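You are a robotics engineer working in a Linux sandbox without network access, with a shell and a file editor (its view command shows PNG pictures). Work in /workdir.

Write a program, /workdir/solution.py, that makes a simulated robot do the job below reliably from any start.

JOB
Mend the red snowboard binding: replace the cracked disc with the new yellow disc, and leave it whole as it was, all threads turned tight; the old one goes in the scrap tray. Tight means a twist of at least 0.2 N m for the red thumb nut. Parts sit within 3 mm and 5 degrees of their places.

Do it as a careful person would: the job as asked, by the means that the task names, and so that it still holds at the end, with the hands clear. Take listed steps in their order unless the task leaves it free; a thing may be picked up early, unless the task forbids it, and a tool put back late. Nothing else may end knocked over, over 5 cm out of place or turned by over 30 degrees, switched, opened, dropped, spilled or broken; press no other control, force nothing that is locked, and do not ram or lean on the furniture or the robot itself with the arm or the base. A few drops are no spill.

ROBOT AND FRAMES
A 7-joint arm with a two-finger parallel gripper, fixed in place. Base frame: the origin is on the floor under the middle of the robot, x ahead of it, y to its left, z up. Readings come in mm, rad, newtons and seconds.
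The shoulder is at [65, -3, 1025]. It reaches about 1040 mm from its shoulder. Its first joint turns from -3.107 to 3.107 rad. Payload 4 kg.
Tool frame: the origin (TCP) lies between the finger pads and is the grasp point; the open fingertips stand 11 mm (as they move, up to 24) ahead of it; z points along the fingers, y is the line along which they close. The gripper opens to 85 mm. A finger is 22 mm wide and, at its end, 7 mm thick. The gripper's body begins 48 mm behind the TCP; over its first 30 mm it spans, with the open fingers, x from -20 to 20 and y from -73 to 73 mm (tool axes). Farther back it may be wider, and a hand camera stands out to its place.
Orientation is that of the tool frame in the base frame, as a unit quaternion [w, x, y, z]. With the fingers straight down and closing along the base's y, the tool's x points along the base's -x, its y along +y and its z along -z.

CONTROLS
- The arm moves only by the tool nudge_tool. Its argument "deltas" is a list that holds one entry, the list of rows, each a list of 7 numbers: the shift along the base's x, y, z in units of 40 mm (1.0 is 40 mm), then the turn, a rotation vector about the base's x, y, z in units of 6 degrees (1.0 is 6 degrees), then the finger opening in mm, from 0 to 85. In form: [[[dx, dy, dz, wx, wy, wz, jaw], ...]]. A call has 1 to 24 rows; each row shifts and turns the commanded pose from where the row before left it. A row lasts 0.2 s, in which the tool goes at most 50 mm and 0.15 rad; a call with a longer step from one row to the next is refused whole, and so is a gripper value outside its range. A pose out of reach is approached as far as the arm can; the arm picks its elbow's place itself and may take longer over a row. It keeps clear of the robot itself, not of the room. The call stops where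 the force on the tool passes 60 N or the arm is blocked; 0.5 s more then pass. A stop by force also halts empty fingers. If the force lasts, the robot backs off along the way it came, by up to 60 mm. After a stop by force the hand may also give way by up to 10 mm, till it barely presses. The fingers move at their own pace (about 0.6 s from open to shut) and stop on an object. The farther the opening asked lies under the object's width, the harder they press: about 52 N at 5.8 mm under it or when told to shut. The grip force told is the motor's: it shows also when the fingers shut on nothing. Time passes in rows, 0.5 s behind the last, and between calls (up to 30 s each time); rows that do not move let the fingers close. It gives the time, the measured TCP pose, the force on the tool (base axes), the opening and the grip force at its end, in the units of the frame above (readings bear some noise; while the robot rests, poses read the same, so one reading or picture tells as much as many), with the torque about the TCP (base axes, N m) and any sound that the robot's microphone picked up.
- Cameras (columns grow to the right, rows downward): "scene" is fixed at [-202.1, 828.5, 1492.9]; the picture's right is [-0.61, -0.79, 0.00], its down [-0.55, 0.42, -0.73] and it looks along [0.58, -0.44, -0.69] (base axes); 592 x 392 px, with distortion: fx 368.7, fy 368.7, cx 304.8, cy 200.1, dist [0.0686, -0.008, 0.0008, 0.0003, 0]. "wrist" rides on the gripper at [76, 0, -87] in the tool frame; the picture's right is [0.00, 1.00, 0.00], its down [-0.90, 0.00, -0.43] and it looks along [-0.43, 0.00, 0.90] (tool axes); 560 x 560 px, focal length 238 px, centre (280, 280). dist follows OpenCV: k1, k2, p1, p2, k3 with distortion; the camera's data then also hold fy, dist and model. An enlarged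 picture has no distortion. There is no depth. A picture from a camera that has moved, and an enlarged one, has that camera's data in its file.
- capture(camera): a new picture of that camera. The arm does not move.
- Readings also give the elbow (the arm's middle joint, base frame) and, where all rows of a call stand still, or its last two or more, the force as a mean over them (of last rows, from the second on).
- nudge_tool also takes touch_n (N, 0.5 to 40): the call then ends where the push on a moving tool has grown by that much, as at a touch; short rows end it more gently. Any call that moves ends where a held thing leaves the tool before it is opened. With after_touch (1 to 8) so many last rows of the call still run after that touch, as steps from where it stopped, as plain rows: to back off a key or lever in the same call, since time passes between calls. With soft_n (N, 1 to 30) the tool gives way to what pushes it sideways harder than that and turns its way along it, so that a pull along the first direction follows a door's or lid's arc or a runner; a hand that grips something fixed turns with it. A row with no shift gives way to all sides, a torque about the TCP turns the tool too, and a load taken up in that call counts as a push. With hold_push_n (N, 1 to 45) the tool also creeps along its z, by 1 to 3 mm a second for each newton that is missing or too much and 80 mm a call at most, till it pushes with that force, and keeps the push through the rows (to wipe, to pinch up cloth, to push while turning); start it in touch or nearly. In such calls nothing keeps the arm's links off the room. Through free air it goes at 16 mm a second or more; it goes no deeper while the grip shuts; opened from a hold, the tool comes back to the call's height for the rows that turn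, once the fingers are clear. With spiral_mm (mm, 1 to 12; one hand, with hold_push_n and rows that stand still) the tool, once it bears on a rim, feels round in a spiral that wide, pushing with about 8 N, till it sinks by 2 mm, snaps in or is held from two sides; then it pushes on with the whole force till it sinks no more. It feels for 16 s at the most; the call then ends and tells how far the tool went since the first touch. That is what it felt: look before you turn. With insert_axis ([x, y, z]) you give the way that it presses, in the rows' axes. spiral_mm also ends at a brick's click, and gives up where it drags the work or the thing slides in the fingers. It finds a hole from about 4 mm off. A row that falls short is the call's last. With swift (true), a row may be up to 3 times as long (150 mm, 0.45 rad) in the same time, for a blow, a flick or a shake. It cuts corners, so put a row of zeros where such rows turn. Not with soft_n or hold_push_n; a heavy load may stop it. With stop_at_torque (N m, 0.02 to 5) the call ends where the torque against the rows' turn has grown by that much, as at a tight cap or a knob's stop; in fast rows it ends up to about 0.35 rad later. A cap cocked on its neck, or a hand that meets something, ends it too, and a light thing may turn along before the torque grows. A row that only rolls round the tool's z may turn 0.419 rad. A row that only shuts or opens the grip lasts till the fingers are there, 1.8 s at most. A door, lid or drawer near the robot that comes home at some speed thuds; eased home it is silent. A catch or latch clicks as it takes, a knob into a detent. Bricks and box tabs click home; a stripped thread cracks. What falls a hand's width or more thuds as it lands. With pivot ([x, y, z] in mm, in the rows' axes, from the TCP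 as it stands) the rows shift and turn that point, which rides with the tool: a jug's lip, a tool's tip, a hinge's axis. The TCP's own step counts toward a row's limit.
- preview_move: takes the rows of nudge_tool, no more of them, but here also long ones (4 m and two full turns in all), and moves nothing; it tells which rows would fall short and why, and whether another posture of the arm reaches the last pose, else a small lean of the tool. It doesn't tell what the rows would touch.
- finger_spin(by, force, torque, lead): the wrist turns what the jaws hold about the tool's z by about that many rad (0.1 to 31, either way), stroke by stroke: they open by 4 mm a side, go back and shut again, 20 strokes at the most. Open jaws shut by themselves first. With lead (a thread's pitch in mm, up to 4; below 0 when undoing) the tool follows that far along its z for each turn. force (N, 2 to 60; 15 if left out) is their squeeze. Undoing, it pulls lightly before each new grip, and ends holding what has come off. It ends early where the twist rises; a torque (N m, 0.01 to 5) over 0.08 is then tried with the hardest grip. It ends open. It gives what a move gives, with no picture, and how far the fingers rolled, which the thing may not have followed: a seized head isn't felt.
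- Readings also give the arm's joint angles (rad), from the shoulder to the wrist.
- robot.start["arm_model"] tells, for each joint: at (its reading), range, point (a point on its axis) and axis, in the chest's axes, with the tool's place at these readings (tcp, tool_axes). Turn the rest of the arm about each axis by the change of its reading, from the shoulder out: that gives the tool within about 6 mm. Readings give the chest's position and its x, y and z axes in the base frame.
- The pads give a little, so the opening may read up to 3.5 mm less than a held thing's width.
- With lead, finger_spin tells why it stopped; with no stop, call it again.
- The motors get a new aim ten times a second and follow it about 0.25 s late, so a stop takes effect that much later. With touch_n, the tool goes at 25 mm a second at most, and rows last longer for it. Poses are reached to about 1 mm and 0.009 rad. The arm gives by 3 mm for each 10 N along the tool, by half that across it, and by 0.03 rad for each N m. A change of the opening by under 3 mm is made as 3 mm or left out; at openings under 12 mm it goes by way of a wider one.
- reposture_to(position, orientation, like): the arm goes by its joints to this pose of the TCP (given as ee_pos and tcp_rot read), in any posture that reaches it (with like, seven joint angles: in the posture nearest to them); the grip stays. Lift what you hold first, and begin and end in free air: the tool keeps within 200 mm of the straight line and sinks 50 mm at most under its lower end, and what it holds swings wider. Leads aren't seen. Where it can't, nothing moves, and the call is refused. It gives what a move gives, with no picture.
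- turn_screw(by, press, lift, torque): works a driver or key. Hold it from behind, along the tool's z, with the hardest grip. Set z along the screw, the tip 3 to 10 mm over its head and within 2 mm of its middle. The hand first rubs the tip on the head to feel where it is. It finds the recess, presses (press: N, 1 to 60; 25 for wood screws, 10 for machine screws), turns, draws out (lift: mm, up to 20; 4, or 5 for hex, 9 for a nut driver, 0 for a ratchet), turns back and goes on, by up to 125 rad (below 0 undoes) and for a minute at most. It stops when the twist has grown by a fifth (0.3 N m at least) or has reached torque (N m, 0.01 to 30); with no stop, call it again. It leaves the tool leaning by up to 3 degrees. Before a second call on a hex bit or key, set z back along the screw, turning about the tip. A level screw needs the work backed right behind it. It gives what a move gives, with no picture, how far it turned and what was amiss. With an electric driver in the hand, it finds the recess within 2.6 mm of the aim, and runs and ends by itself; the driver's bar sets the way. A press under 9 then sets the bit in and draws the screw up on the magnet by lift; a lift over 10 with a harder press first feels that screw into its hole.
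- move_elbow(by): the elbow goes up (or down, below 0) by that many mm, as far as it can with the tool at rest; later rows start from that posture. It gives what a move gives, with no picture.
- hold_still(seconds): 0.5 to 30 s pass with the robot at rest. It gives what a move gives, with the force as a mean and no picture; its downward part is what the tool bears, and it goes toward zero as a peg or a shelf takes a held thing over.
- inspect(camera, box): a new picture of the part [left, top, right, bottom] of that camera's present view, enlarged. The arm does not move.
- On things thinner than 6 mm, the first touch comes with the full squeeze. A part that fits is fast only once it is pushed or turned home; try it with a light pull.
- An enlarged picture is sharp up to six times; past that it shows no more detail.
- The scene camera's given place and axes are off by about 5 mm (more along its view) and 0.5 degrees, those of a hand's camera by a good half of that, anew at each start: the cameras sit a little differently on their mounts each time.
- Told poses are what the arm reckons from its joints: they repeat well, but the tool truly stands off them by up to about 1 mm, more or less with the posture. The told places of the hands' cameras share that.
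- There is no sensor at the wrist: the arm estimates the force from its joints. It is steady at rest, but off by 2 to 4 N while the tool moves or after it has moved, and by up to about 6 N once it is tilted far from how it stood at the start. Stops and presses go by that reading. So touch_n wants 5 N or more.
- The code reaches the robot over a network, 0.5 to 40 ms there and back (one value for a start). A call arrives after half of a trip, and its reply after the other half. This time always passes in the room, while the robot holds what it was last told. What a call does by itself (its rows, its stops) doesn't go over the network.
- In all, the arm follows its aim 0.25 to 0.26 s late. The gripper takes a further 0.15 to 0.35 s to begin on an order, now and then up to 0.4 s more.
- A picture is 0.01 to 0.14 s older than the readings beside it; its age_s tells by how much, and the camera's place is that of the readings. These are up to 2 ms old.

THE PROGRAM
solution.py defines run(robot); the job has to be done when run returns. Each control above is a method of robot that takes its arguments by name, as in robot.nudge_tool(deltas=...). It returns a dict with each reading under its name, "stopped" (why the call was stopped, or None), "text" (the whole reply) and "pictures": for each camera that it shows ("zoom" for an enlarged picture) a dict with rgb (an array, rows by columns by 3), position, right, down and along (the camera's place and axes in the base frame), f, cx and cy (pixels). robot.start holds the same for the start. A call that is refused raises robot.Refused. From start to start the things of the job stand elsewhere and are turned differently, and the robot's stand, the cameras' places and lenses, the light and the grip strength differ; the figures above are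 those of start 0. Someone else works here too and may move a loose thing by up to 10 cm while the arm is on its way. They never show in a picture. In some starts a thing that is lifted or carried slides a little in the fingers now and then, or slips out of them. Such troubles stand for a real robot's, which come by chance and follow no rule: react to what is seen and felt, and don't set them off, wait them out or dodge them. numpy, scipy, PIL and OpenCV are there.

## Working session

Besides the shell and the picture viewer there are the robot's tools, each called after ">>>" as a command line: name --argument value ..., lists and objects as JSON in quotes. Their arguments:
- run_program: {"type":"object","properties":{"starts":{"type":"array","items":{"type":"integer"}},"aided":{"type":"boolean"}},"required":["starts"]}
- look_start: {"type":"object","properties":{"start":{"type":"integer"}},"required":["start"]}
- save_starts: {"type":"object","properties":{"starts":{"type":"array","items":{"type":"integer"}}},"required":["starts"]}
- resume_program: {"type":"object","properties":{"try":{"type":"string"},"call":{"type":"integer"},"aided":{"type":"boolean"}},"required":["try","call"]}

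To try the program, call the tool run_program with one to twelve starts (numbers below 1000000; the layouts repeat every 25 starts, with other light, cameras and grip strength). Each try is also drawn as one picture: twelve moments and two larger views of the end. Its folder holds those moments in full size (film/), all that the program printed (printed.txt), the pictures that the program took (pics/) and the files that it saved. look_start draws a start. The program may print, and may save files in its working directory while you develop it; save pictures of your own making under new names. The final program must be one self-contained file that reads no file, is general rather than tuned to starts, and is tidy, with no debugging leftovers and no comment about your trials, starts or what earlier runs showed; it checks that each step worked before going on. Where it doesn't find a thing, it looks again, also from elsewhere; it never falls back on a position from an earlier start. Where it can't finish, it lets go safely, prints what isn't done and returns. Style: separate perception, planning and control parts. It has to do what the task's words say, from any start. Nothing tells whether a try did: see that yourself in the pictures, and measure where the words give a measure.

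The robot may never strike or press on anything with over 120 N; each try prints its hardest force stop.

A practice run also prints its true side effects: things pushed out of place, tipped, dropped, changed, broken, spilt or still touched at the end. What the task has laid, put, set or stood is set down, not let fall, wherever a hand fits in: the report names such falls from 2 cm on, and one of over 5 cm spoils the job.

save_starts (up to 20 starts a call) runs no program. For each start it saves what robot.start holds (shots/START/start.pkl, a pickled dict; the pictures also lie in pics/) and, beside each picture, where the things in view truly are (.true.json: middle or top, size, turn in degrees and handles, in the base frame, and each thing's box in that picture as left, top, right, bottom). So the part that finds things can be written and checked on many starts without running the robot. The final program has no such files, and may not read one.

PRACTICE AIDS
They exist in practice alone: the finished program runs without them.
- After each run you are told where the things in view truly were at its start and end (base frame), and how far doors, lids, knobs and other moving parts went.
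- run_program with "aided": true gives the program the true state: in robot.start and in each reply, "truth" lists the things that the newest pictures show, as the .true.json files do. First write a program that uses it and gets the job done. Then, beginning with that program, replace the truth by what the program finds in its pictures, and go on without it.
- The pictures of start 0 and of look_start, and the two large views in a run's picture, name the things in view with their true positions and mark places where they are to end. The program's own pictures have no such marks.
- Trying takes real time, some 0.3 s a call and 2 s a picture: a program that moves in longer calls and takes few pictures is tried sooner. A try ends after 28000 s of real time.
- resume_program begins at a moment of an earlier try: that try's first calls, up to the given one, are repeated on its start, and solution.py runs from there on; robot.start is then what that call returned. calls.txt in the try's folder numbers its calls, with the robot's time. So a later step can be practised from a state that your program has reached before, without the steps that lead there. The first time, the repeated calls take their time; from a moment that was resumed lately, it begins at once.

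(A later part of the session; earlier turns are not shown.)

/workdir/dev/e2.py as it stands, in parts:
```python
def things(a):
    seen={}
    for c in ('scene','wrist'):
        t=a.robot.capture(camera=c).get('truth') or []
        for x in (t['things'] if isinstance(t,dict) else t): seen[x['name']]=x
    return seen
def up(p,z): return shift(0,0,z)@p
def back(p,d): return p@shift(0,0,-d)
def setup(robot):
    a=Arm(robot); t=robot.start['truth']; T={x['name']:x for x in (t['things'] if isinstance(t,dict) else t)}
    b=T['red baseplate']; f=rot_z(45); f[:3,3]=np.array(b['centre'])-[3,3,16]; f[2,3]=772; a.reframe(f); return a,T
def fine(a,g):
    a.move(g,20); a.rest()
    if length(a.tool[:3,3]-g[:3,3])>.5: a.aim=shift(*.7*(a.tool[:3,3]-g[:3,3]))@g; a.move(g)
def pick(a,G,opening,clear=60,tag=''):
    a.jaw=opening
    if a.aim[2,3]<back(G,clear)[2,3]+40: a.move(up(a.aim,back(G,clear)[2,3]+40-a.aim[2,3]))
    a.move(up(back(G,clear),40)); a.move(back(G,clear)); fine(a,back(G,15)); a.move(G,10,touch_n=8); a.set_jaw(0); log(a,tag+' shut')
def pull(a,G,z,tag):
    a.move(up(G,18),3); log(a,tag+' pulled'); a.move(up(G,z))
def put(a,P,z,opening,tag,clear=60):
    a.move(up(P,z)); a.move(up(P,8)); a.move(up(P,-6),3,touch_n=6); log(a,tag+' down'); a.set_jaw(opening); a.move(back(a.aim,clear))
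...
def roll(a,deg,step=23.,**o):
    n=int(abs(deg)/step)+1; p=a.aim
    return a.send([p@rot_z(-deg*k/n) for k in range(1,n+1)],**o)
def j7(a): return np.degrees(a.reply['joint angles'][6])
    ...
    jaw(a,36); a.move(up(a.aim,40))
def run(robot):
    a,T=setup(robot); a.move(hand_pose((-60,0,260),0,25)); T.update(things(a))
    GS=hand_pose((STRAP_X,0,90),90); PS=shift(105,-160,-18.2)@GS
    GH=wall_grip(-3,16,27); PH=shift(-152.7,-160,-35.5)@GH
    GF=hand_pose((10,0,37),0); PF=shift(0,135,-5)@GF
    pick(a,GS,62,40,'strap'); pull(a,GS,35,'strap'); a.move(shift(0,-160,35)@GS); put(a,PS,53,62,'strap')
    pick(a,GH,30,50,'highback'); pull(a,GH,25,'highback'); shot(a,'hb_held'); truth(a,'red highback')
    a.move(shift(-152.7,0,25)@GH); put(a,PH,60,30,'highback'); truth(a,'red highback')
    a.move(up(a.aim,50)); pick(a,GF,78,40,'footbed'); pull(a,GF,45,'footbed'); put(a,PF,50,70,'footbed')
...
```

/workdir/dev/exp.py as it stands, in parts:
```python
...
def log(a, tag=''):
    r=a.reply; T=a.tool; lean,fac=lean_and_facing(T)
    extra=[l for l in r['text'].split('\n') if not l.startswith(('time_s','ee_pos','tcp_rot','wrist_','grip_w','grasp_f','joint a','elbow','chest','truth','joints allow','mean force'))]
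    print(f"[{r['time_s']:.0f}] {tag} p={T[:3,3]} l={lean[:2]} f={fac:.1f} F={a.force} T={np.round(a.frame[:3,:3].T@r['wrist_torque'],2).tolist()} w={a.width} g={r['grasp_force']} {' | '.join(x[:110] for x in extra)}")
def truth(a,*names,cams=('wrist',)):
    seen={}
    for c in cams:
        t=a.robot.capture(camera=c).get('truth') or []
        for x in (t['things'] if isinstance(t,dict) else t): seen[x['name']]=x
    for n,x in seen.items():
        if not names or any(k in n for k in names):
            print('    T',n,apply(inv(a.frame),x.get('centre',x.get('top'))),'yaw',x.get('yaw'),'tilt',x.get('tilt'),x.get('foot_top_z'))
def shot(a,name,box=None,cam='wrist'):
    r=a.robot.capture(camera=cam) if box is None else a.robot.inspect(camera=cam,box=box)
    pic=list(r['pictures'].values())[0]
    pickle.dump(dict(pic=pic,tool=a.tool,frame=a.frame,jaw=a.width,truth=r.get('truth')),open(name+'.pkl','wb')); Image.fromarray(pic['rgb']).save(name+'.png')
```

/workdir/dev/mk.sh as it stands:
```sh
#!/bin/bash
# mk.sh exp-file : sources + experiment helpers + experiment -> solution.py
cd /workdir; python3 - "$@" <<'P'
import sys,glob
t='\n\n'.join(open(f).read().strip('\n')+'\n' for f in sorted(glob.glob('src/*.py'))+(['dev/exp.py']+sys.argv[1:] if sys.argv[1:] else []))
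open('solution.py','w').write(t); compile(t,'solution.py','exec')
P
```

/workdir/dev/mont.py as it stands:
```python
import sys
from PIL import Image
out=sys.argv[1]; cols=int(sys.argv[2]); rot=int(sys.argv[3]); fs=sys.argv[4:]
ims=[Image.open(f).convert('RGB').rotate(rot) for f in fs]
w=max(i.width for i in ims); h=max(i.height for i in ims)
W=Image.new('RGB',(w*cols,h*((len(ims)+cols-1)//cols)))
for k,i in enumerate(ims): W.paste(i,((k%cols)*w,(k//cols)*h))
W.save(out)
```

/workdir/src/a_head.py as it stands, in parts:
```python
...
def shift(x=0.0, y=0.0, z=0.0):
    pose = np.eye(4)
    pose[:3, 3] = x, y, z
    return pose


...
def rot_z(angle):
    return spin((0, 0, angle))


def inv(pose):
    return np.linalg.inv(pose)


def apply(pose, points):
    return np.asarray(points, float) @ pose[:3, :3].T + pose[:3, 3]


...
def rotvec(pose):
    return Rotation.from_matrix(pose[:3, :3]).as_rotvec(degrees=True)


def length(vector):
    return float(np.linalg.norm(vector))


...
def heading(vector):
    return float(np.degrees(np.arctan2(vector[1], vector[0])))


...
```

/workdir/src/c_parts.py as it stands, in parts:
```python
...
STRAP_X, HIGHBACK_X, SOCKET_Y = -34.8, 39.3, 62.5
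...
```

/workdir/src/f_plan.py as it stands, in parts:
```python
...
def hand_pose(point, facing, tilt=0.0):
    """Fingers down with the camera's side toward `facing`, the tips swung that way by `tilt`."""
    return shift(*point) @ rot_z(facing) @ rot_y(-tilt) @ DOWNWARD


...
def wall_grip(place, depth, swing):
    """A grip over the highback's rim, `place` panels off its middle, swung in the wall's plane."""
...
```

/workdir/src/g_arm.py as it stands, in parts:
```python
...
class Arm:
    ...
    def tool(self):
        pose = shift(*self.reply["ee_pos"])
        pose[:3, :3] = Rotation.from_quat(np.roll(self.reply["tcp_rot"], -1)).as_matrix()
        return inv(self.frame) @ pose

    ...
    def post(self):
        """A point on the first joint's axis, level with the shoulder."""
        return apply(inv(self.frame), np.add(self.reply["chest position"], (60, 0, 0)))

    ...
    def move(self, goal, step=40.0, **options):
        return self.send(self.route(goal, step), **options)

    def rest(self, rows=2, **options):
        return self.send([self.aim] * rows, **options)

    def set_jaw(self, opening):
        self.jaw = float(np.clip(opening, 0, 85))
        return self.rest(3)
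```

```bash
cd /workdir; ls -l --time-style=full-iso runs/015_start1{1,2}/{solution.py,printed.txt} | cut -c30-; sed -e 's/stopped in row \([0-9]*\): the force on the tool changed.*/STOP\1/' -e 's/stopped in row \([0-9]*\): /STOP\1 /' runs/015_start11/printed.txt | grep -v "blue" | cut -c1-190 | head -125
```

```text
3 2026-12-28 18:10:26.792526633 +0000 runs/015_start11/printed.txt
6 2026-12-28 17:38:38.000456868 +0000 runs/015_start11/solution.py
0 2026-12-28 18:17:20.316541747 +0000 runs/015_start12/printed.txt
6 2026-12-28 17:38:41.408162648 +0000 runs/015_start12/solution.py
[14] strap shut p=[-34.8  -0.1  89.7] l=[-0.2 -0.2] f=89.8 F=[ 0.3 -0.7  1.7] T=[0.25, 0.06, 0.08] w=43.5 g=46.5 
[16] strap pulled p=[-34.4  -0.  108.2] l=[-0.2 -0.2] f=89.8 F=[-2.4  0.6 -1.4] T=[0.04, -0.15, 0.14] w=43.5 g=46.0 heard: pop
[22] strap down p=[  70.4 -159.8   71.4] l=[-0.1 -0.4] f=90.0 F=[-0.6  0.4  0. ] T=[-0.06, -0.13, -0.03] w=43.5 g=46.7 STOP5
[34] highback shut p=[ 87.7 -34.2 108.5] l=[22.5 -6.1] f=58.7 F=[-3.6 -0.2  3.3] T=[0.25, 0.01, 1.27] w=9.9 g=46.8 
[37] highback pulled p=[ 89.4 -35.6 126.2] l=[22.5 -6.9] f=56.6 F=[0.6 0.3 2.7] T=[0.27, 0.1, 0.15] w=6.0 g=45.1 heard: pop
    T red highback [ 72.1   2.8 102. ] yaw -48.0 tilt 4 [809.0, 938.0]
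[44] highback down p=[ -62.6 -196.2   76.5] l=[22.7 -6.4] f=57.3 F=[-1.5 -0.5  1.7] T=[0.29, 0.29, 0.39] w=6.0 g=44.6 STOP5
    T red highback [ -82.7 -157.7   43. ] yaw -48.0 tilt 0 [755.0, 874.0]
[57] footbed shut p=[10.   0.1 37. ] l=[-0.6  0.3] f=-0.4 F=[0.5 0.6 0.6] T=[0.01, 0.1, -0.01] w=54.0 g=46.7 
[59] footbed pulled p=[10.6 -0.3 55. ] l=[-0.6  0.3] f=-0.4 F=[ 1.2 -0.8 -2.1] T=[0.07, 0.21, -0.09] w=54.0 g=46.8 heard: pop
[64] footbed down p=[ 10.7 135.6  31.9] l=[-0.6  0.3] f=-0.4 F=[-0.5  2.1 -0.9] T=[-0.23, 0.02, -0.03] w=54.0 g=47.1 STOP5
[79] nut shut p=[24.  -0.5 43.1] l=[-0.1 -0.1] f=-159.7 F=[-0.5 -0.8 -0.6] T=[-0.06, -0.11, 0.0] w=24.0 g=45.9 
[86]  stroke 0 p=[24.1  0.6 44. ] l=[ 0.  -0.2] f=152.2 F=[-3.1  6.6 -2.1] T=[-0.48, -0.07, 0.22] w=24.0 g=47.6 
[101]  stroke 1 p=[24.3  0.6 44.4] l=[ 0.  -0.2] f=146.3 F=[-1.1  3.1 -5.9] T=[0.18, -0.2, 0.13] w=23.7 g=46.7 
[115]  stroke 2 p=[23.9  0.8 46.2] l=[0.2 0. ] f=146.3 F=[-0.8  4.2  1. ] T=[-0.1, -0.13, 0.05] w=24.0 g=47.1 
[129]  stroke 3 p=[24.2  0.7 46.7] l=[-0.  -0.3] f=150.1 F=[-0.3  2.7 -4.4] T=[0.01, 0.01, 0.1] w=24.0 g=47.0 
[143]  stroke 4 p=[24.3  0.4 48.5] l=[ 0.3 -0.1] f=151.4 F=[ 1.4  2.8 -1.1] T=[0.19, 0.25, -0.07] w=24.0 g=46.7 
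[144]   test p=[24.3  0.4 48.5] l=[ 0.3 -0.1] f=151.4 F=[ 3.3  3.3 -5.3] T=[0.16, 0.21, -0.09] w=24.0 g=47.2 
[158]  stroke 5 p=[24.4  0.5 48.5] l=[ 0.1 -0.1] f=147.2 F=[ 2.3  4.2 -5.4] T=[-0.08, 0.28, -0.08] w=23.7 g=46.7 
[159]   test p=[24.3  0.4 48.5] l=[ 0.1 -0.1] f=147.2 F=[ 3.9  4.7 -9. ] T=[-0.08, 0.27, -0.06] w=23.7 g=46.5 
[174]  stroke 6 p=[24.7  0.4 49.8] l=[ 0.1 -0.2] f=149.9 F=[0.9 1.8 0.3] T=[0.17, -0.08, 0.16] w=24.0 g=47.1 
[174]   test p=[24.7  0.4 49.8] l=[ 0.2 -0.1] f=149.9 F=[ 3.3  2.1 -4.9] T=[0.18, -0.16, 0.15] w=24.0 g=46.9 
[189]  stroke 7 p=[23.3 -1.  55.7] l=[0.1 0.1] f=147.1 F=[-1.6 -1.1  0.2] T=[0.25, -0.01, 0.13] w=0.0 g=36.7 STOP13 the held thing left the tool; the commanded pose is now the measured one
[191]   test p=[24.1 -0.6 58.2] l=[0.1 0.1] f=147.0 F=[-1.4  0.7 -0.9] T=[0.03, -0.1, -0.01] w=0.0 g=37.5 
[200]  stroke 8 p=[24.5 -1.  55.9] l=[-0.1 -0. ] f=-112.8 F=[0.8 0.4 2.3] T=[0.02, 0.05, 0.05] w=0.0 g=36.8 STOP2 the held thing left the tool; the commanded pose is now the measured one
[201]   test p=[23.8 -1.2 59.8] l=[-0.1  0.1] f=-112.8 F=[-0.8  0.3  0.9] T=[-0.04, 0.03, -0.08] w=0.0 g=37.7 
    T red thumb nut [25.5 -0.  28. ] yaw 127.0 tilt 0 [795.0, 805.0]
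[208] nut down p=[   3.8 -115.4   23. ] l=[-0.3 -0. ] f=-0.3 F=[-2.8  0.4  2.6] T=[-0.04, -0.14, 0.11] w=0.0 g=37.6 
[222] nut shut p=[-25.    0.1  42.6] l=[-0.2  0.1] f=-160.4 F=[ 0.9 -1.8 -0.2] T=[-0.06, -0.09, -0.01] w=24.0 g=46.6 
[229]  stroke 0 p=[-25.1   0.5  43.5] l=[0.1 0.1] f=146.1 F=[-0.8  1.4 -4.8] T=[0.13, -0.16, -0.14] w=24.0 g=46.2 
[242]  stroke 1 p=[-25.   -0.   44.4] l=[0.1 0.1] f=138.7 F=[-0.7  2.5 -1.8] T=[-0.28, -0.04, 0.23] w=24.9 g=46.6 
[254]  stroke 2 p=[-25.1   0.4  45.6] l=[ 0.1 -0.1] f=140.2 F=[ 0.8  1.8 -1.6] T=[-0.1, 0.06, 0.04] w=24.0 g=46.8 
[266]  stroke 3 p=[-25.    0.1  46.4] l=[0.2 0. ] f=138.7 F=[-2.1 -0.1 -4.8] T=[0.09, -0.29, 0.03] w=24.9 g=47.2 
[279]  stroke 4 p=[-24.8   0.2  47.1] l=[ 0.1 -0.1] f=140.0 F=[-0.1  0.1 -1.9] T=[-0.06, 0.09, 0.05] w=23.7 g=46.6 
[280]   test p=[-24.7   0.1  47.1] l=[ 0.1 -0.1] f=139.9 F=[ 2.2  0.4 -9.8] T=[0.06, 0.1, 0.02] w=23.7 g=46.8 
[292]  stroke 5 p=[-25.3   0.6  48.3] l=[ 0.1 -0.1] f=140.7 F=[ 1.3  0.4 -2.2] T=[-0.06, 0.18, 0.18] w=24.9 g=46.1 
[293]   test p=[-25.2   0.6  48.4] l=[ 0.1 -0.1] f=140.6 F=[ 3.2  1.1 -9.4] T=[-0.09, 0.21, 0.15] w=24.9 g=46.0 
[306]  stroke 6 p=[-24.7   0.1  49.4] l=[ 0.  -0.3] f=138.3 F=[-1.4  0.8 -2.2] T=[-0.24, 0.01, 0.03] w=23.7 g=47.0 
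[307]   test p=[-24.7   0.1  49.5] l=[-0.1 -0.2] f=138.3 F=[  0.7   1.3 -10. ] T=[-0.11, -0.03, 0.01] w=23.7 g=46.9 
[319]  stroke 7 p=[-25.    0.3  51.4] l=[0.3 0. ] f=143.1 F=[-0.4 -0.3 -2.2] T=[0.01, 0.07, 0.18] w=24.9 g=46.7 
[320]   test p=[-25.    0.3  55.1] l=[0.3 0. ] f=143.0 F=[-0.7  1.3 -0.6] T=[-0.06, -0.14, 0.07] w=24.9 g=46.6 
    T red thumb nut [-24.7   0.7  58. ] yaw -14.0 tilt 0 [825.0, 835.0]
[328] nut down p=[   4.6 -175.2   27.1] l=[0.  0.1] f=0.0 F=[-0.9 -0.6  1.3] T=[0.2, -0.08, 0.08] w=24.9 g=47.0 STOP5
[339] old shut p=[ 0.  -0.3 32.2] l=[0.  0.1] f=0.0 F=[-2.7 -0.4 -0.1] T=[0.06, -0.19, 0.11] w=30.0 g=46.5 
[341] old pulled p=[ 0.6 -0.1 50.3] l=[0. 0.] f=0.0 F=[-1.1 -1.6 -2. ] T=[0.08, -0.17, -0.07] w=30.0 g=46.9 
tray [-75.  400.2 -28. ] (725.4557808715842, 83.95367055832752)
[347] old down p=[-76.3 399.    5.1] l=[ 1.9 -2.3] f=-0.2 F=[-0.4  0.4  2.1] T=[-0.01, 0.17, -0.02] w=30.0 g=46.7 STOP5
disc grip 180 30 48 699.0973844680251
[358] yellow shut p=[104.6 374.6   2.2] l=[ 17.5 -24.5] f=35.7 F=[ 1.  -1.7  0.3] T=[0.21, 0.02, 0.33] w=30.0 g=47.3 
    T yellow disc [106.8 375.5  87. ] yaw 171.0 tilt 0 [851.0, 868.0]
[365] yellow over p=[-2.8  0.1 61.7] l=[ -0.4 -29.9] f=0.2 F=[-0.4  0.1 -1.2] T=[0.16, -0.11, 0.3] w=30.0 g=46.3 
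[368] yellow touch p=[-2.5 -0.4 35. ] l=[ -0.2 -30.1] f=0.2 F=[-1.2 -0.6 -0.4] T=[-0.07, -0.03, 0.31] w=30.0 g=46.9 STOP7
    T yellow disc [ 0. -0.  9.] yaw 136.0 tilt 0 [772.0, 789.0]
[378] nut shut p=[   5.4 -115.    26. ] l=[0.1 0.2] f=0.0 F=[-0.   1.4  0.1] T=[-0.21, -0.11, 0.09] w=0.0 g=37.9 
[387] nut over p=[25.4 -0.6 55.1] l=[-0.  -0.3] f=160.0 F=[-0.2 -0.1  0.3] T=[0.06, -0.01, 0.15] w=0.0 g=38.1 
[389] nut touch p=[25.8  0.2 46.9] l=[-0.1 -0.2] f=160.0 F=[ 0.8 -0.9 -0.4] T=[0.16, 0.17, 0.05] w=0.0 g=37.6 STOP5
    T red thumb nut [   4.2 -175.4    5. ] yaw -157.0 tilt 0 [772.0, 782.0]
[395]  stroke 0 p=[25.5 -0.1 47.1] l=[-0.1  0.1] f=-136.0 F=[-0.4 -1.1  3.4] T=[0.16, -0.15, 0.06] w=0.0 g=37.3 
    T red thumb nut [   4.2 -175.4    5. ] yaw -157.0 tilt 0 [772.0, 782.0]
[408]  stroke 1 p=[25.9 -0.3 47. ] l=[-0.4 -0.3] f=-139.2 F=[-1.4 -0.1  3.9] T=[0.03, 0.01, 0.07] w=0.0 g=37.6 
[418]  stroke 2 p=[26.4 -0.8 46.9] l=[-0.1 -0.3] f=94.8 F=[-1.   1.3  0.1] T=[-0.11, -0.11, 0.02] w=0.0 g=37.5 STOP3 the held thing left the tool; the commanded pose is now the measured one
[419]   more p=[26.3 -0.7 46.9] l=[-0.1 -0.3] f=92.8 F=[-0.6 -0.2  0.1] T=[-0.02, -0.13, 0.05] w=0.0 g=38.2 
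[420]   more p=[26.2 -0.6 46.9] l=[-0.1 -0.3] f=91.0 F=[-0.6  1.1  1.1] T=[-0.1, -0.07, 0.12] w=0.0 g=37.5 
[420]   more p=[26.2 -0.9 47. ] l=[-0.1 -0.3] f=88.7 F=[-0.3  0.7 -0.5] T=[0.03, 0.03, 0.01] w=0.0 g=37.2 
[432] nut shut p=[   5.4 -174.8   26.3] l=[ 0.  -0.3] f=0.3 F=[0.2 1.6 0.8] T=[-0.01, 0.08, 0.18] w=24.9 g=46.7 
[441] nut over p=[-25.3   0.3  55. ] l=[-0.  -0.3] f=160.2 F=[-0.1  0.3 -0.2] T=[-0.06, -0.08, 0.03] w=24.9 g=47.2 
[442] nut touch p=[-25.1   0.1  49.2] l=[-0.  -0.3] f=160.2 F=[-0.4  0.3  0.9] T=[-0.06, -0.06, 0.08] w=24.3 g=47.4 STOP5
    T red thumb nut [-24.7   0.7  28. ] yaw -4.0 tilt 0 [795.0, 805.0]
[449]  stroke 0 p=[-24.9  -0.   48.7] l=[-0.1  0. ] f=-137.8 F=[-1.7  0.6  2. ] T=[-0.1, -0.13, 0.18] w=24.3 g=46.4 
    T red thumb nut [-24.7   0.7  27. ] yaw 57.0 tilt 0 [794.0, 804.0]
[461]  stroke 1 p=[-24.9  -0.4  47.6] l=[-0.1 -0. ] f=-127.5 F=[-1.6 -4.9 -1.3] T=[0.3, -0.06, -0.05] w=24.9 g=46.3 
    T red thumb nut [-24.7   0.7  26. ] yaw 147.0 tilt 0 [793.0, 803.0]
[473]  stroke 2 p=[-24.5   0.1  46.6] l=[-0.2  0.1] f=-131.6 F=[-1.6 -2.1 -0.4] T=[-0.01, -0.08, 0.17] w=24.0 g=46.7 
    T red thumb nut [-24.7   0.7  26. ] yaw -124.0 tilt 0 [792.0, 803.0]
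[485]  stroke 3 p=[-24.5   0.1  45.9] l=[-0.2 -0.1] f=-127.9 F=[-4.3 -2.2  2. ] T=[0.1, -0.13, 0.19] w=24.9 g=46.8 
    T red thumb nut [-24.7   0.7  25. ] yaw -30.0 tilt 0 [792.0, 802.0]
[501]  stroke 4 p=[-24.5   0.6  44.7] l=[-0.2 -0.1] f=-129.7 F=[-0.1 -1.7 -0.2] T=[0.33, 0.02, 0.21] w=24.0 g=46.9 
    T red thumb nut [-24.7   0.7  24. ] yaw 60.0 tilt 0 [791.0, 801.0]
[521]  stroke 5 p=[-25.    0.1  43.4] l=[-0.4 -0.5] f=-125.8 F=[-1.3  0.1 -1. ] T=[-0.01, -0.09, 0.03] w=24.3 g=46.9 
    T red thumb nut [-24.7   0.7  23. ] yaw 126.0 tilt 0 [790.0, 800.0]
[543]  stroke 6 p=[-24.7   0.4  41.9] l=[-0.1 -0.1] f=-125.1 F=[ 0.3  1.1 -1.2] T=[-0.14, -0.03, 0.01] w=24.9 g=47.0 
    T red thumb nut [-24.7   0.7  22. ] yaw -177.0 tilt 0 [789.0, 799.0]
[558]  stroke 7 p=[-25.1   0.4  42. ] l=[ 0.2 -0.2] f=72.3 F=[ 1.9 -0.5  0. ] T=[0.16, 0.09, 0.16] w=24.0 g=46.5 STOP16 the torque grew by the amount asked; the commanded pose is now the mea
    T red thumb nut [-24.7   0.7  22. ] yaw 79.0 tilt 0 [789.0, 799.0]
[558]   more p=[-25.    0.3  42. ] l=[ 0.2 -0.3] f=70.6 F=[-0.2 -0.5  0.7] T=[0.1, -0.25, 0.06] w=24.0 g=46.4 
[559]   more p=[-25.    0.3  42. ] l=[ 0.3 -0.2] f=68.8 F=[-1.2  0.2  1.1] T=[0.02, -0.12, 0.13] w=24.0 g=46.5 
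[560]   more p=[-25.    0.3  41.9] l=[ 0.3 -0.2] f=66.6 F=[-0.3  1.1 -0.8] T=[-0.23, -0.15, 0.2] w=24.0 g=46.8 
    T red baseplate [ 4.2 -0.  16. ] yaw -45.0 tilt 0 [772.0, 805.0]
    T yellow disc [ 0. -0.  9.] yaw 136.0 tilt 0 [772.0, 789.0]
    T red thumb nut [-24.7   0.7  22. ] yaw 74.0 tilt 0 [789.0, 799.0]
    T red-striped footbed [  4.2 135.8  14. ] yaw -45.0 tilt 0 [772.0, 801.0]
    T red highback [ -82.7 -157.7   43. ] yaw -48.0 tilt 0 [755.0, 874.0]
    T red strap [  70.7 -159.8   39. ] yaw -45.0 tilt 0 [772.0, 849.0]
[571] footbed shut p=[ 10.3 134.6  31.8] l=[-0.2  0.2] f=0.5 F=[-0.1  0.8 -0.6] T=[0.02, 0.05, 0.25] w=54.0 g=46.9 
[576] footbed over p=[10.5 -0.6 50. ] l=[-0.  -0.1] f=0.4 F=[-2.   0.1  0. ] T=[-0.07, -0.17, 0.22] w=54.0 g=46.8 
[578] footbed touch p=[10.2 -0.7 38.3] l=[-0.1  0. ] f=0.4 F=[-2.1 -0.2  3.7] T=[0.16, -0.34, 0.34] w=54.0 g=46.8 STOP4
[580] footbed press p=[12.1 -0.1 36.8] l=[ 0.  -0.9] f=0.4 F=[-8.6 -3.3 32. ] T=[0.25, 0.37, 0.19] w=54.0 g=46.8 heard: snap
    T red-striped footbed [ 6.4  0.7 20. ] yaw -45.0 tilt 0 [777.0, 806.0]
[594] highback shut p=[ -64.6 -195.2   77.6] l=[22.5 -5.8] f=57.4 F=[-3.5 -1.1  3.3] T=[0.12, 0.36, 0.64] w=6.0 g=45.3 
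[600] highback over p=[ 90.8 -35.6 131.9] l=[22.1 -6.7] f=56.8 F=[-1.3  0.3  0.8] T=[-0.01, -0.13, 0.13] w=6.0 g=45.2 
[602] highback touch p=[ 91.1 -36.3 126.5] l=[22.7 -6.6] f=56.8 F=[0.3 0.7 2.9] T=[-0.08, 0.16, 0.1] w=6.0 g=44.9 STOP4
[608] highback spiral p=[ 90.9 -32.2 111.1] l=[22.3 -6.6] f=57.5 F=[0.4 1.6 2. ] T=[-0.13, 0.05, 0.37] w=6.0 g=44.4 the tool went since the first touch: [-3.0, 2.8, -15.1] | STOP5 it sank an
[611] highback press p=[ 92.2 -33.1 110.5] l=[22.6 -6.3] f=57.4 F=[-1.5 -0.8 30.2] T=[-0.06, 0.93, 0.51] w=6.0 g=45.6 
    T red highback [75.   5.7 77. ] yaw -49.0 tilt 1 [789.0, 909.0]
[623] strap shut p=[  70.2 -159.5   71.5] l=[-0.1 -0. ] f=89.7 F=[ 0.4 -0.4  0.3] T=[0.2, 0.0, 0.11] w=43.5 g=46.8 
[628] strap over p=[-34.6   0.2 109. ] l=[-0.1 -0. ] f=89.7 F=[-0.1 -0.1  0.8] T=[0.07, 0.0, 0.21] w=43.5 g=46.5 
[631] strap touch p=[-33.9  -0.   90.9] l=[-0.   0.1] f=89.7 F=[ 0.4 -0.1  1.2] T=[0.14, 0.3, 0.07] w=43.5 g=46.6 STOP6
[633] strap press p=[-34.1   0.1  89.4] l=[-0.  -0.3] f=89.7 F=[-0.4 -0.3 -0.7] T=[0.33, -0.25, 0.01] w=43.5 g=46.7 heard: snap | STOP9
    T red strap [-33.9  -0.   57. ] yaw -45.0 tilt 0 [790.0, 867.0]
```

```bash
cd /workdir; sed -e 's/stopped in row \([0-9]*\): the force on the tool changed.*/STOP\1/' -e 's/stopped in row \([0-9]*\): /STOP\1 /' runs/015_start12/printed.txt | grep -v "blue" | grep -v "stroke [1-5] " | grep -v "T red thumb nut .*\[79[0-4]" | cut -c1-170 | sed -n '4,80p'
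```

```text
[35] highback shut p=[ 88.6 -34.9 113. ] l=[22.8 -6. ] f=59.7 F=[-2.4 -2.8  0.8] T=[0.42, -0.1, 1.5] w=9.3 g=71.9 
[36] highback pulled p=[ 90.7 -36.5 131.7] l=[22.1 -7.3] f=56.6 F=[ 0.8 -0.8 -1.1] T=[0.19, 0.19, 0.03] w=5.7 g=69.5 heard: pop
    T red highback [ 72.1   2.8 101. ] yaw -48.0 tilt 3 [809.0, 937.0]
[44] highback down p=[ -63.  -195.4   81.5] l=[22.5 -6.9] f=56.7 F=[-1.  -0.6  0.1] T=[0.33, 0.06, 0.0] w=5.7 g=69.7 STOP5
    T red highback [ -82.7 -157.7   43. ] yaw -47.0 tilt 0 [755.0, 874.0]
[58] footbed shut p=[ 9.6 -0.3 36.8] l=[-0.2  0.3] f=0.2 F=[-2.1 -1.5  0.6] T=[0.16, 0.01, 0.07] w=53.7 g=71.5 
[59] footbed pulled p=[ 9.8  0.4 54.9] l=[-0.2  0.3] f=0.2 F=[ 0.5 -0.1 -0.4] T=[0.02, 0.12, -0.07] w=53.7 g=71.4 heard: pop
[64] footbed down p=[ 10.2 135.8  31.6] l=[-0.2  0.3] f=0.0 F=[ 0.2 -0.8  0. ] T=[0.23, 0.02, -0.1] w=53.7 g=71.1 STOP5
[79] nut shut p=[25.5 -0.3 43. ] l=[0.  0.1] f=-160.0 F=[ 0.8 -1.1  0.7] T=[-0.31, -0.01, 0.08] w=24.0 g=71.8 
[84]  stroke 0 p=[25.3 -0.4 43.8] l=[ 0.  -0.2] f=147.3 F=[-0.4 -1.5 -1.9] T=[-0.18, 0.04, -0.03] w=24.0 g=71.8 
[134]   test p=[25.3 -0.4 47.1] l=[0. 0.] f=141.8 F=[ 1.1 -2.  -7.7] T=[-0.16, -0.21, 0.12] w=24.0 g=71.6 
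[147]   test p=[25.5 -0.6 49.3] l=[0.2 0. ] f=142.7 F=[ 2.  -1.4 -7.2] T=[-0.12, -0.11, -0.11] w=24.9 g=71.8 
[159]  stroke 6 p=[25.7 -0.4 50.3] l=[-0.1 -0.2] f=140.5 F=[-0.2 -2.8 -2. ] T=[0.03, -0.17, 0.17] w=24.0 g=71.6 
[160]   test p=[25.7 -0.3 50.3] l=[-0.2 -0. ] f=140.4 F=[ 2.3 -2.3 -7.5] T=[-0.02, -0.16, 0.15] w=24.0 g=71.7 
[174]  stroke 7 p=[26.   0.4 52.3] l=[ 0.3 -0.2] f=139.8 F=[ 0.1  0.3 -0.6] T=[-0.01, 0.01, 0.1] w=24.9 g=72.1 
[175]   test p=[25.3 -0.4 54.4] l=[ 0.3 -0.1] f=139.6 F=[ 0.4  0.8 -0.4] T=[-0.2, 0.01, 0.0] w=24.9 g=71.2 
[190]  stroke 8 p=[24.5  0.8 52. ] l=[0.2 0. ] f=139.9 F=[-3.2  0.4  1.2] T=[-0.06, 0.08, -0.31] w=24.9 g=71.6 
[191]   test p=[24.6  0.6 53.8] l=[0.2 0.1] f=140.0 F=[-4.3  0.5 -0.8] T=[0.03, -0.1, 0.0] w=24.9 g=71.3 
    T red thumb nut [25.5  1.4 53. ] yaw -17.0 tilt 0 [820.0, 830.0]
[208] nut down p=[   5.  -113.6   28.6] l=[-0.3 -0. ] f=-0.1 F=[-0.6  0.8  0.3] T=[-0.11, -0.04, 0.06] w=24.3 g=71.8 STOP5
[222] nut shut p=[-25.1  -0.5  43.2] l=[-0.3 -0.2] f=-159.7 F=[-0.1  0.2 -0.3] T=[-0.08, -0.23, -0.09] w=24.0 g=71.5 
[228]  stroke 0 p=[-25.    0.2  44. ] l=[0.  0.2] f=134.5 F=[ 0.7  0.8 -0.5] T=[-0.01, 0.03, 0.03] w=24.0 g=71.7 
[273]   test p=[-24.4  -0.4  47.9] l=[-0.3  0.4] f=138.6 F=[  1.4   1.  -10.6] T=[-0.02, -0.12, 0.06] w=24.9 g=71.8 
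[287]   test p=[-25.   -0.   48.6] l=[0.1 0.2] f=133.6 F=[ 1.6  1.1 -9.1] T=[0.04, -0.04, 0.04] w=24.0 g=71.6 
[300]  stroke 6 p=[-24.3  -0.5  49.1] l=[-0.2 -0.1] f=134.7 F=[ 2.3  0.6 -2.4] T=[-0.01, -0.08, -0.02] w=23.7 g=72.3 
[300]   test p=[-24.3  -0.6  49.1] l=[-0.1 -0.1] f=134.5 F=[ 4.6  1.2 -7.7] T=[0.06, -0.11, -0.03] w=23.7 g=72.0 
[312]  stroke 7 p=[-24.7  -0.1  50.9] l=[-0.2 -0. ] f=138.7 F=[-0.9  0.4 -2. ] T=[0.08, -0.34, 0.0] w=24.0 g=72.1 
[313]   test p=[-24.7  -0.1  51. ] l=[-0.1  0.1] f=138.7 F=[  0.9   0.5 -10.3] T=[0.13, -0.25, -0.02] w=24.0 g=71.6 
[325]  stroke 8 p=[-25.1  -0.4  51.8] l=[-0.1  0.2] f=139.8 F=[-0.6 -0.1 -1.2] T=[0.06, -0.01, 0.04] w=24.3 g=71.8 
[326]   test p=[-25.1  -0.4  55.7] l=[-0.1  0.2] f=139.6 F=[-1.  -0.  -0.9] T=[0.0, -0.04, 0.02] w=24.3 g=71.2 
    T red thumb nut [   3.5 -113.8    5. ] yaw 111.0 tilt 0 [772.0, 782.0]
[333] nut down p=[   4.7 -174.4   27.8] l=[ 0.2 -0.2] f=-0.1 F=[-0.6  0.3 -0.2] T=[0.07, -0.08, -0.12] w=24.3 g=72.3 STOP5
[345] old shut p=[-0.1 -0.2 32.1] l=[-0.   0.3] f=-0.2 F=[-0.6 -0.4  0.1] T=[0.01, 0.05, 0.02] w=30.0 g=71.3 
[347] old pulled p=[ 0.3  0.4 50.3] l=[0.  0.1] f=-0.2 F=[-0.1 -0.4 -1.5] T=[-0.04, 0.13, -0.16] w=30.0 g=71.2 
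tray [-74.2 399.5 -28. ] (688.8829363542111, 71.22913667345397)
[353] old down p=[-75.2 399.3   5.3] l=[ 1.9 -1.9] f=-0.2 F=[ 0.6 -0.6  0.1] T=[0.06, 0.14, -0.03] w=30.0 g=71.3 STOP5
disc grip 90 35 85 710.2425160364832
[365] yellow shut p=[145.3 444.1  -7.8] l=[ 15.1 -31.8] f=24.9 F=[ 0.4 -1.4  3.1] T=[0.35, 0.23, -0.04] w=80.1 g=70.6 
    T yellow disc [147.1 445.5  82. ] yaw -112.0 tilt 1 [845.0, 862.0]
[375] yellow over p=[ 0.6  1.1 49.1] l=[-35.   0.] f=-90.1 F=[ 0.4  1.5 -1.5] T=[-0.23, -0.01, -0.06] w=80.1 g=69.7 
[377] yellow touch p=[ 1.1  1.1 48.2] l=[-35.   -0.3] f=-90.3 F=[ 0.2  2.2 -1. ] T=[-0.29, -0.06, -0.02] w=80.1 g=70.4 STOP3
[382] yellow spiral p=[ 1.2  2.8 24.5] l=[-35.4  -1.1] f=-89.7 F=[0.4 1.3 0.4] T=[-0.15, 0.04, 0.05] w=80.1 g=70.6 the tool went since the first touch: [-1.3, 1.2, -23.7]
    T yellow disc [ 1.4 -0.   9. ] yaw 134.0 tilt 0 [772.0, 789.0]
[397] nut shut p=[   4.2 -115.7   26.1] l=[0.3 0. ] f=-0.2 F=[ 0.9 -0.6  0.8] T=[0.13, 0.12, 0.01] w=24.3 g=71.6 
[407] nut over p=[26.  -0.4 55.3] l=[-0.1 -0.1] f=160.0 F=[-1.  -0.4 -0.5] T=[0.08, -0.12, 0.05] w=24.0 g=71.3 
[408] nut touch p=[25.5 -0.4 49.1] l=[-0.1 -0.1] f=160.0 F=[-0.7 -0.8  0.2] T=[0.0, -0.01, -0.01] w=24.0 g=71.5 STOP4
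    T red thumb nut [25.5 -0.  28. ] yaw -87.0 tilt 0 [795.0, 805.0]
[414]  stroke 0 p=[25.4 -0.4 48.3] l=[-0.1 -0.1] f=-128.7 F=[-0.3 -0.   0.1] T=[-0.04, 0.08, -0.05] w=24.0 g=71.9 
[503]  stroke 6 p=[25.5 -0.4 42.5] l=[ 0.  -0.3] f=-123.2 F=[-0.1 -0.1 -0.5] T=[-0.13, -0.18, -0.1] w=24.0 g=71.6 
    T red thumb nut [25.5 -0.  22. ] yaw 103.0 tilt 0 [789.0, 799.0]
[515]  stroke 7 p=[25.6 -0.6 41.8] l=[-0.3 -0. ] f=117.8 F=[ 1.3 -0.1 -0.5] T=[0.04, 0.21, 0.06] w=24.9 g=71.5 STOP10 the torque grew by the amount asked; the commanded p
    T red thumb nut [25.5 -0.  22. ] yaw 38.0 tilt 0 [789.0, 799.0]
[516]   more p=[25.6 -0.6 41.8] l=[-0.3 -0. ] f=115.9 F=[ 1.3 -0.4 -1.5] T=[0.01, 0.19, 0.07] w=24.9 g=71.5 
[516]   more p=[25.6 -0.6 41.8] l=[-0.3 -0. ] f=113.7 F=[ 0.7 -1.  -1.6] T=[-0.04, 0.16, -0.02] w=24.9 g=71.6 
[517]   more p=[25.6 -0.6 41.8] l=[-0.3 -0. ] f=111.9 F=[ 0.2 -0.9 -1.7] T=[0.06, 0.11, -0.08] w=24.9 g=71.8 
[529] nut shut p=[   5.7 -174.5   26.1] l=[0. 0.] f=0.3 F=[ 1.1 -0.6 -0.8] T=[0.23, 0.06, 0.04] w=23.7 g=71.4 
[538] nut over p=[-24.7  -0.5  55.2] l=[-0.1 -0.2] f=160.1 F=[-0.8 -0.9 -0.7] T=[0.18, -0.12, 0.03] w=23.7 g=71.6 
[539] nut touch p=[-24.5  -0.4  48.6] l=[-0.4 -0.4] f=160.0 F=[-0.8 -1.   0.1] T=[0.08, -0.16, 0.01] w=23.7 g=71.7 STOP5
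    T red thumb nut [25.5 -0.  22. ] yaw 32.0 tilt 0 [789.0, 799.0]
[544]  stroke 0 p=[-24.3  -0.   47.9] l=[-0.5  0.3] f=-115.2 F=[ 0.6 -2.3 -1.8] T=[0.47, 0.2, -0.02] w=23.7 g=72.1 
    T red thumb nut [25.5 -0.  22. ] yaw 32.0 tilt 0 [789.0, 799.0]
    T red thumb nut [25.5 -0.  22. ] yaw 32.0 tilt 0 [789.0, 799.0]
    T red thumb nut [25.5 -0.  22. ] yaw 32.0 tilt 0 [789.0, 799.0]
    T red thumb nut [25.5 -0.  22. ] yaw 32.0 tilt 0 [789.0, 799.0]
    T red thumb nut [25.5 -0.  22. ] yaw 32.0 tilt 0 [789.0, 799.0]
    T red thumb nut [25.5 -0.  22. ] yaw 32.0 tilt 0 [789.0, 799.0]
[639]  stroke 6 p=[-24.3  -0.2  41.2] l=[-0.7  0.1] f=-116.2 F=[ 1.  -0.3 -1.1] T=[0.02, 0.04, -0.01] w=24.0 g=71.7 
    T red thumb nut [25.5 -0.  22. ] yaw 32.0 tilt 0 [789.0, 799.0]
[658]  stroke 7 p=[-24.5  -0.1  40.9] l=[-0.6  0.1] f=-114.9 F=[ 0.  -1.   0.3] T=[0.15, 0.02, 0.07] w=24.9 g=71.7 
    T red thumb nut [25.5 -0.  22. ] yaw 32.0 tilt 0 [789.0, 799.0]
[667]  stroke 8 p=[-24.7  -0.3  41.1] l=[-0.2 -0.2] f=178.4 F=[-1.  -2.  -1.3] T=[0.23, -0.29, 0.02] w=24.0 g=71.6 STOP3 the torque grew by the amount asked; the commande
    T red thumb nut [25.5 -0.  22. ] yaw 32.0 tilt 0 [789.0, 799.0]
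[668]   more p=[-24.7  -0.3  41.1] l=[-0.2 -0.1] f=176.9 F=[-0.1 -1.8 -1.7] T=[0.45, -0.3, 0.29] w=24.0 g=72.2 
[668]   more p=[-24.7  -0.3  41.1] l=[-0.2 -0.1] f=174.6 F=[-0.3 -2.3 -1.9] T=[0.53, -0.23, 0.32] w=24.0 g=71.5 
[669]   more p=[-24.7  -0.3  41.1] l=[-0.2 -0.1] f=172.7 F=[ 0.4 -2.1 -1.8] T=[0.5, -0.25, 0.4] w=24.0 g=71.1 
    T red baseplate [ 4.9 -0.7 16. ] yaw -45.0 tilt 0 [772.0, 805.0]
    T yellow disc [ 1.4 -0.   9. ] yaw 134.0 tilt 0 [772.0, 789.0]
```

```bash
cd /workdir; python3 dev/mont.py pics/m.png 3 0 runs/015_start11/{hb_held,highback_over,yel_held,yellow_over,nut_over-25,footbed_over}.png
```

```text
(no output)
```

View /workdir/pics/m.png

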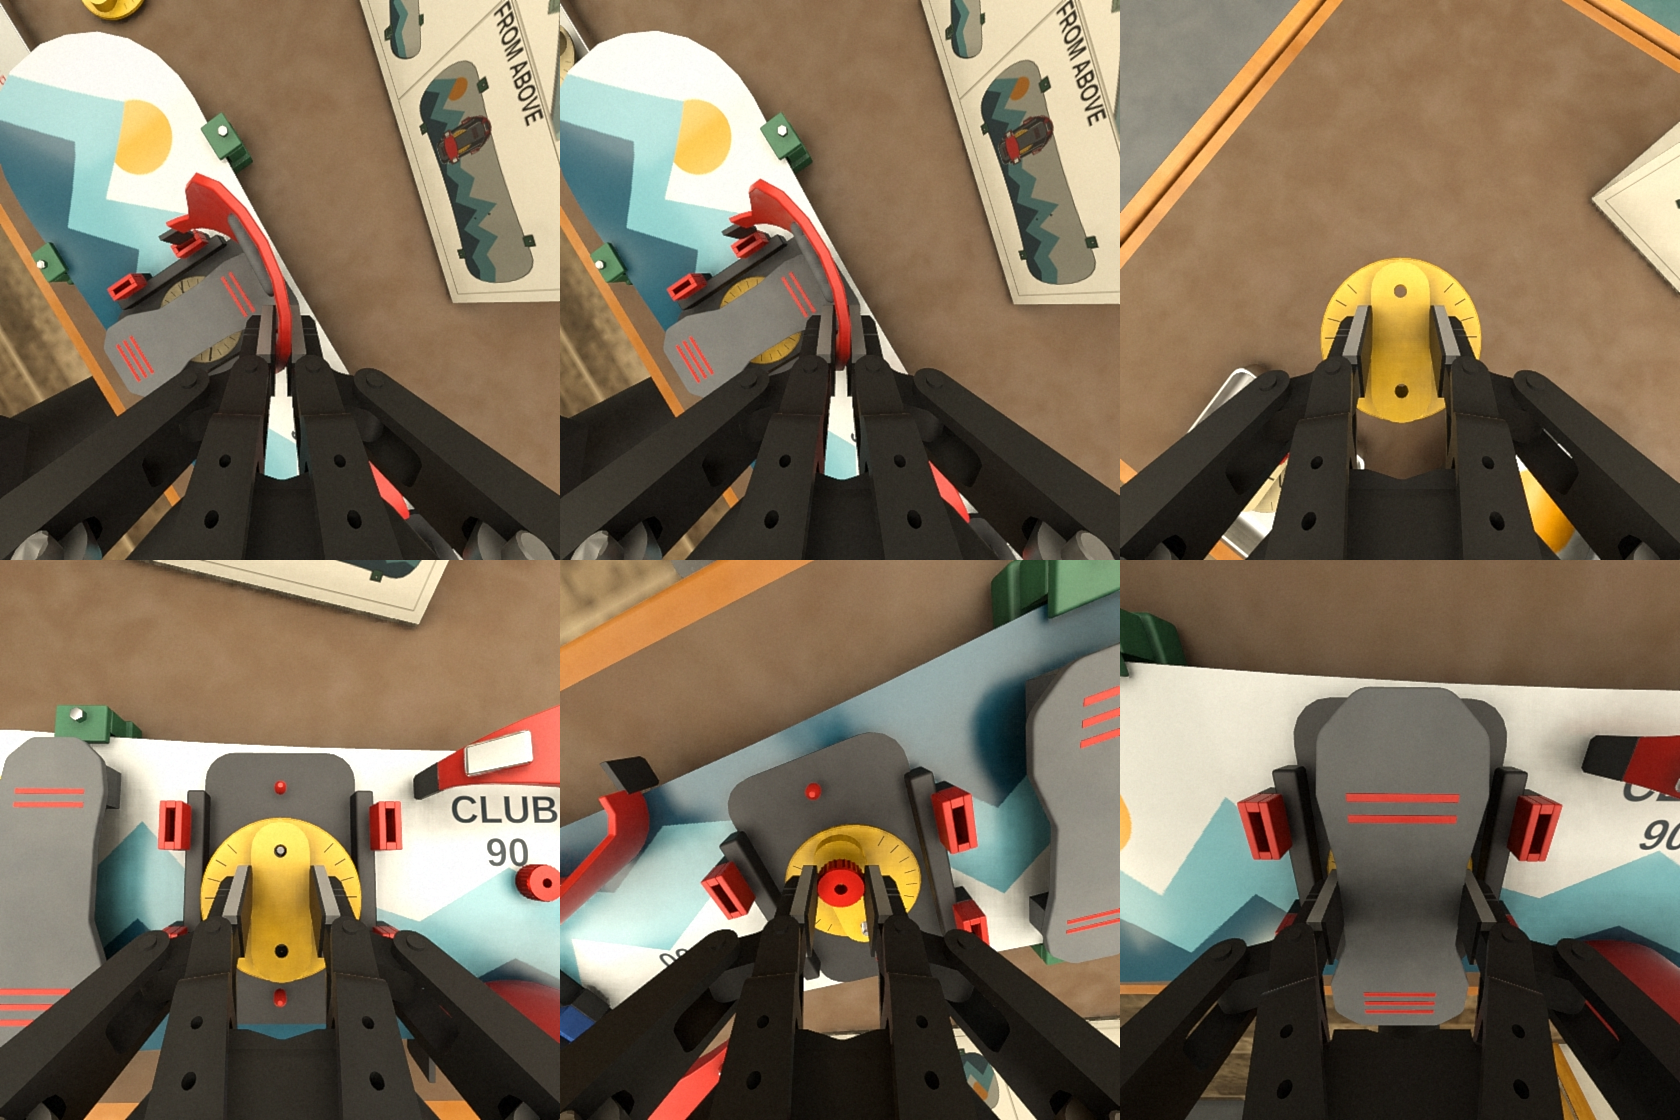

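```bash
cd /workdir
python3 - <<'E'
s=open('/workdir/dev/e2.py').read()
s=s[:s.index('def run(robot)')]
s+='''
MOUNT=np.eye(4); MOUNT[:3,:3]=np.array([[0,1,0],[-.903,0,-.43],[-.43,0,.903]]).T; MOUNT[:3,3]=76.3,0,-86.8
def eye(p,dist,facing,pitch):
    T=hand_pose((0,0,0),facing,25.46+pitch); C=T@MOUNT
    return shift(*(np.array(p)-dist*C[:3,2]-C[:3,3]))@T
def zoom(a,name,p,r,cam='wrist'):
    if cam=='wrist': C=a.tool@MOUNT; f=237.5; c=np.array([280,280]); size=np.array([560,560])
    else:
        q=a.robot.start['pictures']['scene']; C=np.eye(4); C[:3,:3]=np.array([q['right'],q['down'],q['along']]).T; C[:3,3]=q['position']; C=inv(a.frame)@C; f=q['f']; c=np.array([q['cx'],q['cy']]); size=np.array([592,392])
    l=apply(inv(C),p); h=min(r*f/l[2],190); u=np.clip(l[:2]/l[2]*f+c,h,size-h)
    shot(a,name,[int(u[0]-h),int(u[1]-h),int(u[0]+h),int(u[1]+h)],cam)
def mean(a): a.rest(3); return a
def run(robot):
    a,T=setup(robot); k={(-523,28):0,(-622,-72):11,(-622,-23):6,(-572,-122):5,(-455,-80):3}
    k=k[min(k,key=lambda q:length(a.post[:2]-q))]; print('case',k,a.post)
    s=1 if j7(a)>0 else -1
    for n,f in enumerate((s*100,0,-s*100)):
        a.move(eye((0,0,40),270,f,-5)); a.rest(); zoom(a,f'sv{n}',(10,0,50),125)
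        if n<2: shot(a,f'sf{n}')
    zoom(a,'ss',(10,0,50),150,'scene')
    if k in (5,6,11):
        a.move(eye((40,380,-32),420,35,15)); a.rest(); shot(a,'far0'); T.update(things(a))
        p=apply(inv(a.frame),T['yellow disc']['centre']); a.move(eye(p,230,heading(p-a.post),10)); a.rest(); shot(a,'far1'); zoom(a,'far1z',p,65); log(a,'far')
        a.move(up(a.aim,100))
    GS=hand_pose((STRAP_X,0,90),90); PS=shift(105,-160,-18.2)@GS
    GH={0:wall_grip(-3,16,27),11:wall_grip(-3,16,27),6:wall_grip(-2.5,16,33),5:wall_grip(-3.5,16,20)}[k]
    GF=hand_pose((10,0,37),0); PF=shift(0,135,-5)@GF
    pick(a,GS,62,40,'strap'); pull(a,GS,35,'strap'); zoom(a,'strap_heldz',(STRAP_X,0,90),90); a.move(shift(0,-160,35)@GS); put(a,PS,53,62,'strap')
    a.jaw=30; a.move(up(a.aim,40)); a.move(up(back(GH,45),10)); a.aim=a.tool; fine(a,back(GH,30)); a.move(GH,10); a.set_jaw(0); log(a,'hb shut')
    a.rest(15,soft_n=2); log(a,'soft'); print(a.reply['text'][-160:]); a.aim=a.tool; a.rest(); log(a,'rest')
    G=a.tool; print('grip',G[:3].round(3).tolist(),'rel',(inv(GH)@G)[:3,3],rotvec(inv(GH)@G))
    pull(a,G,20,'highback'); a.rest(); truth(a,'red highback'); zoom(a,'hb_heldz',(70,0,100),110); zoom(a,'hb_helds',(40,0,80),130,'scene')
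    if k:
        for n in range(2):
            fine(a,up(G,19)); a.move(up(G,-6),5,touch_n=7); log(a,'touch')
            if a.tool[2,3]>G[2,3]+4: a.rest(5,hold_push_n=10,spiral_mm=4,insert_axis=[0,0,-1]); log(a,'spiral')
            a.move(up(a.aim,-26),3,touch_n=38); log(a,'press'); truth(a,'red highback')
            if n==0: pull(a,G,20,'highback')
        a.set_jaw(30); a.move(back(a.aim,45)); return
    PH=shift(-152.7,-160,-35.5)@G
    a.move(shift(-152.7,0,25)@G); put(a,PH,60,30,'highback')
    a.move(up(a.aim,50)); pick(a,GF,78,40,'footbed'); pull(a,GF,45,'footbed'); put(a,PF,50,70,'footbed')
    def tz(n,d):
        out=[]
        for i in range(n):
            roll(a,d); out.append(a.reply['wrist_torque'][2])
            if 'heard' in a.reply['text']: out.append(a.reply['text'].split('heard')[1][:12])
        print('  tz',d,out); truth(a,'nut')
    pick(a,hand_pose((-25,0,43),0),36,25,'nut'); truth(a,'nut'); tz(6,10); tz(3,20)
    a.reply=robot.finger_spin(by=6,lead=1,torque=.4,force=30); log(a,'fspin'); print(a.reply['text'][-260:]); truth(a,'nut'); a.aim=a.tool
    a.jaw=36; a.move(up(a.aim,25))
    pick(a,hand_pose((25,0,43),100),36,25,'nut'); truth(a,'nut'); tz(3,20); tz(6,-10); tz(6,-10); tz(6,-10); tz(6,-10); tz(6,-10)
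'''
s=s.replace("f=rot_z(45); f[:3,3]","f=rot_z(b['yaw']+90); f[:3,3]")
open('/workdir/dev/e3.py','w').write(s)
E
dev/mk.sh dev/e3.py
```

```text
(no output)
```

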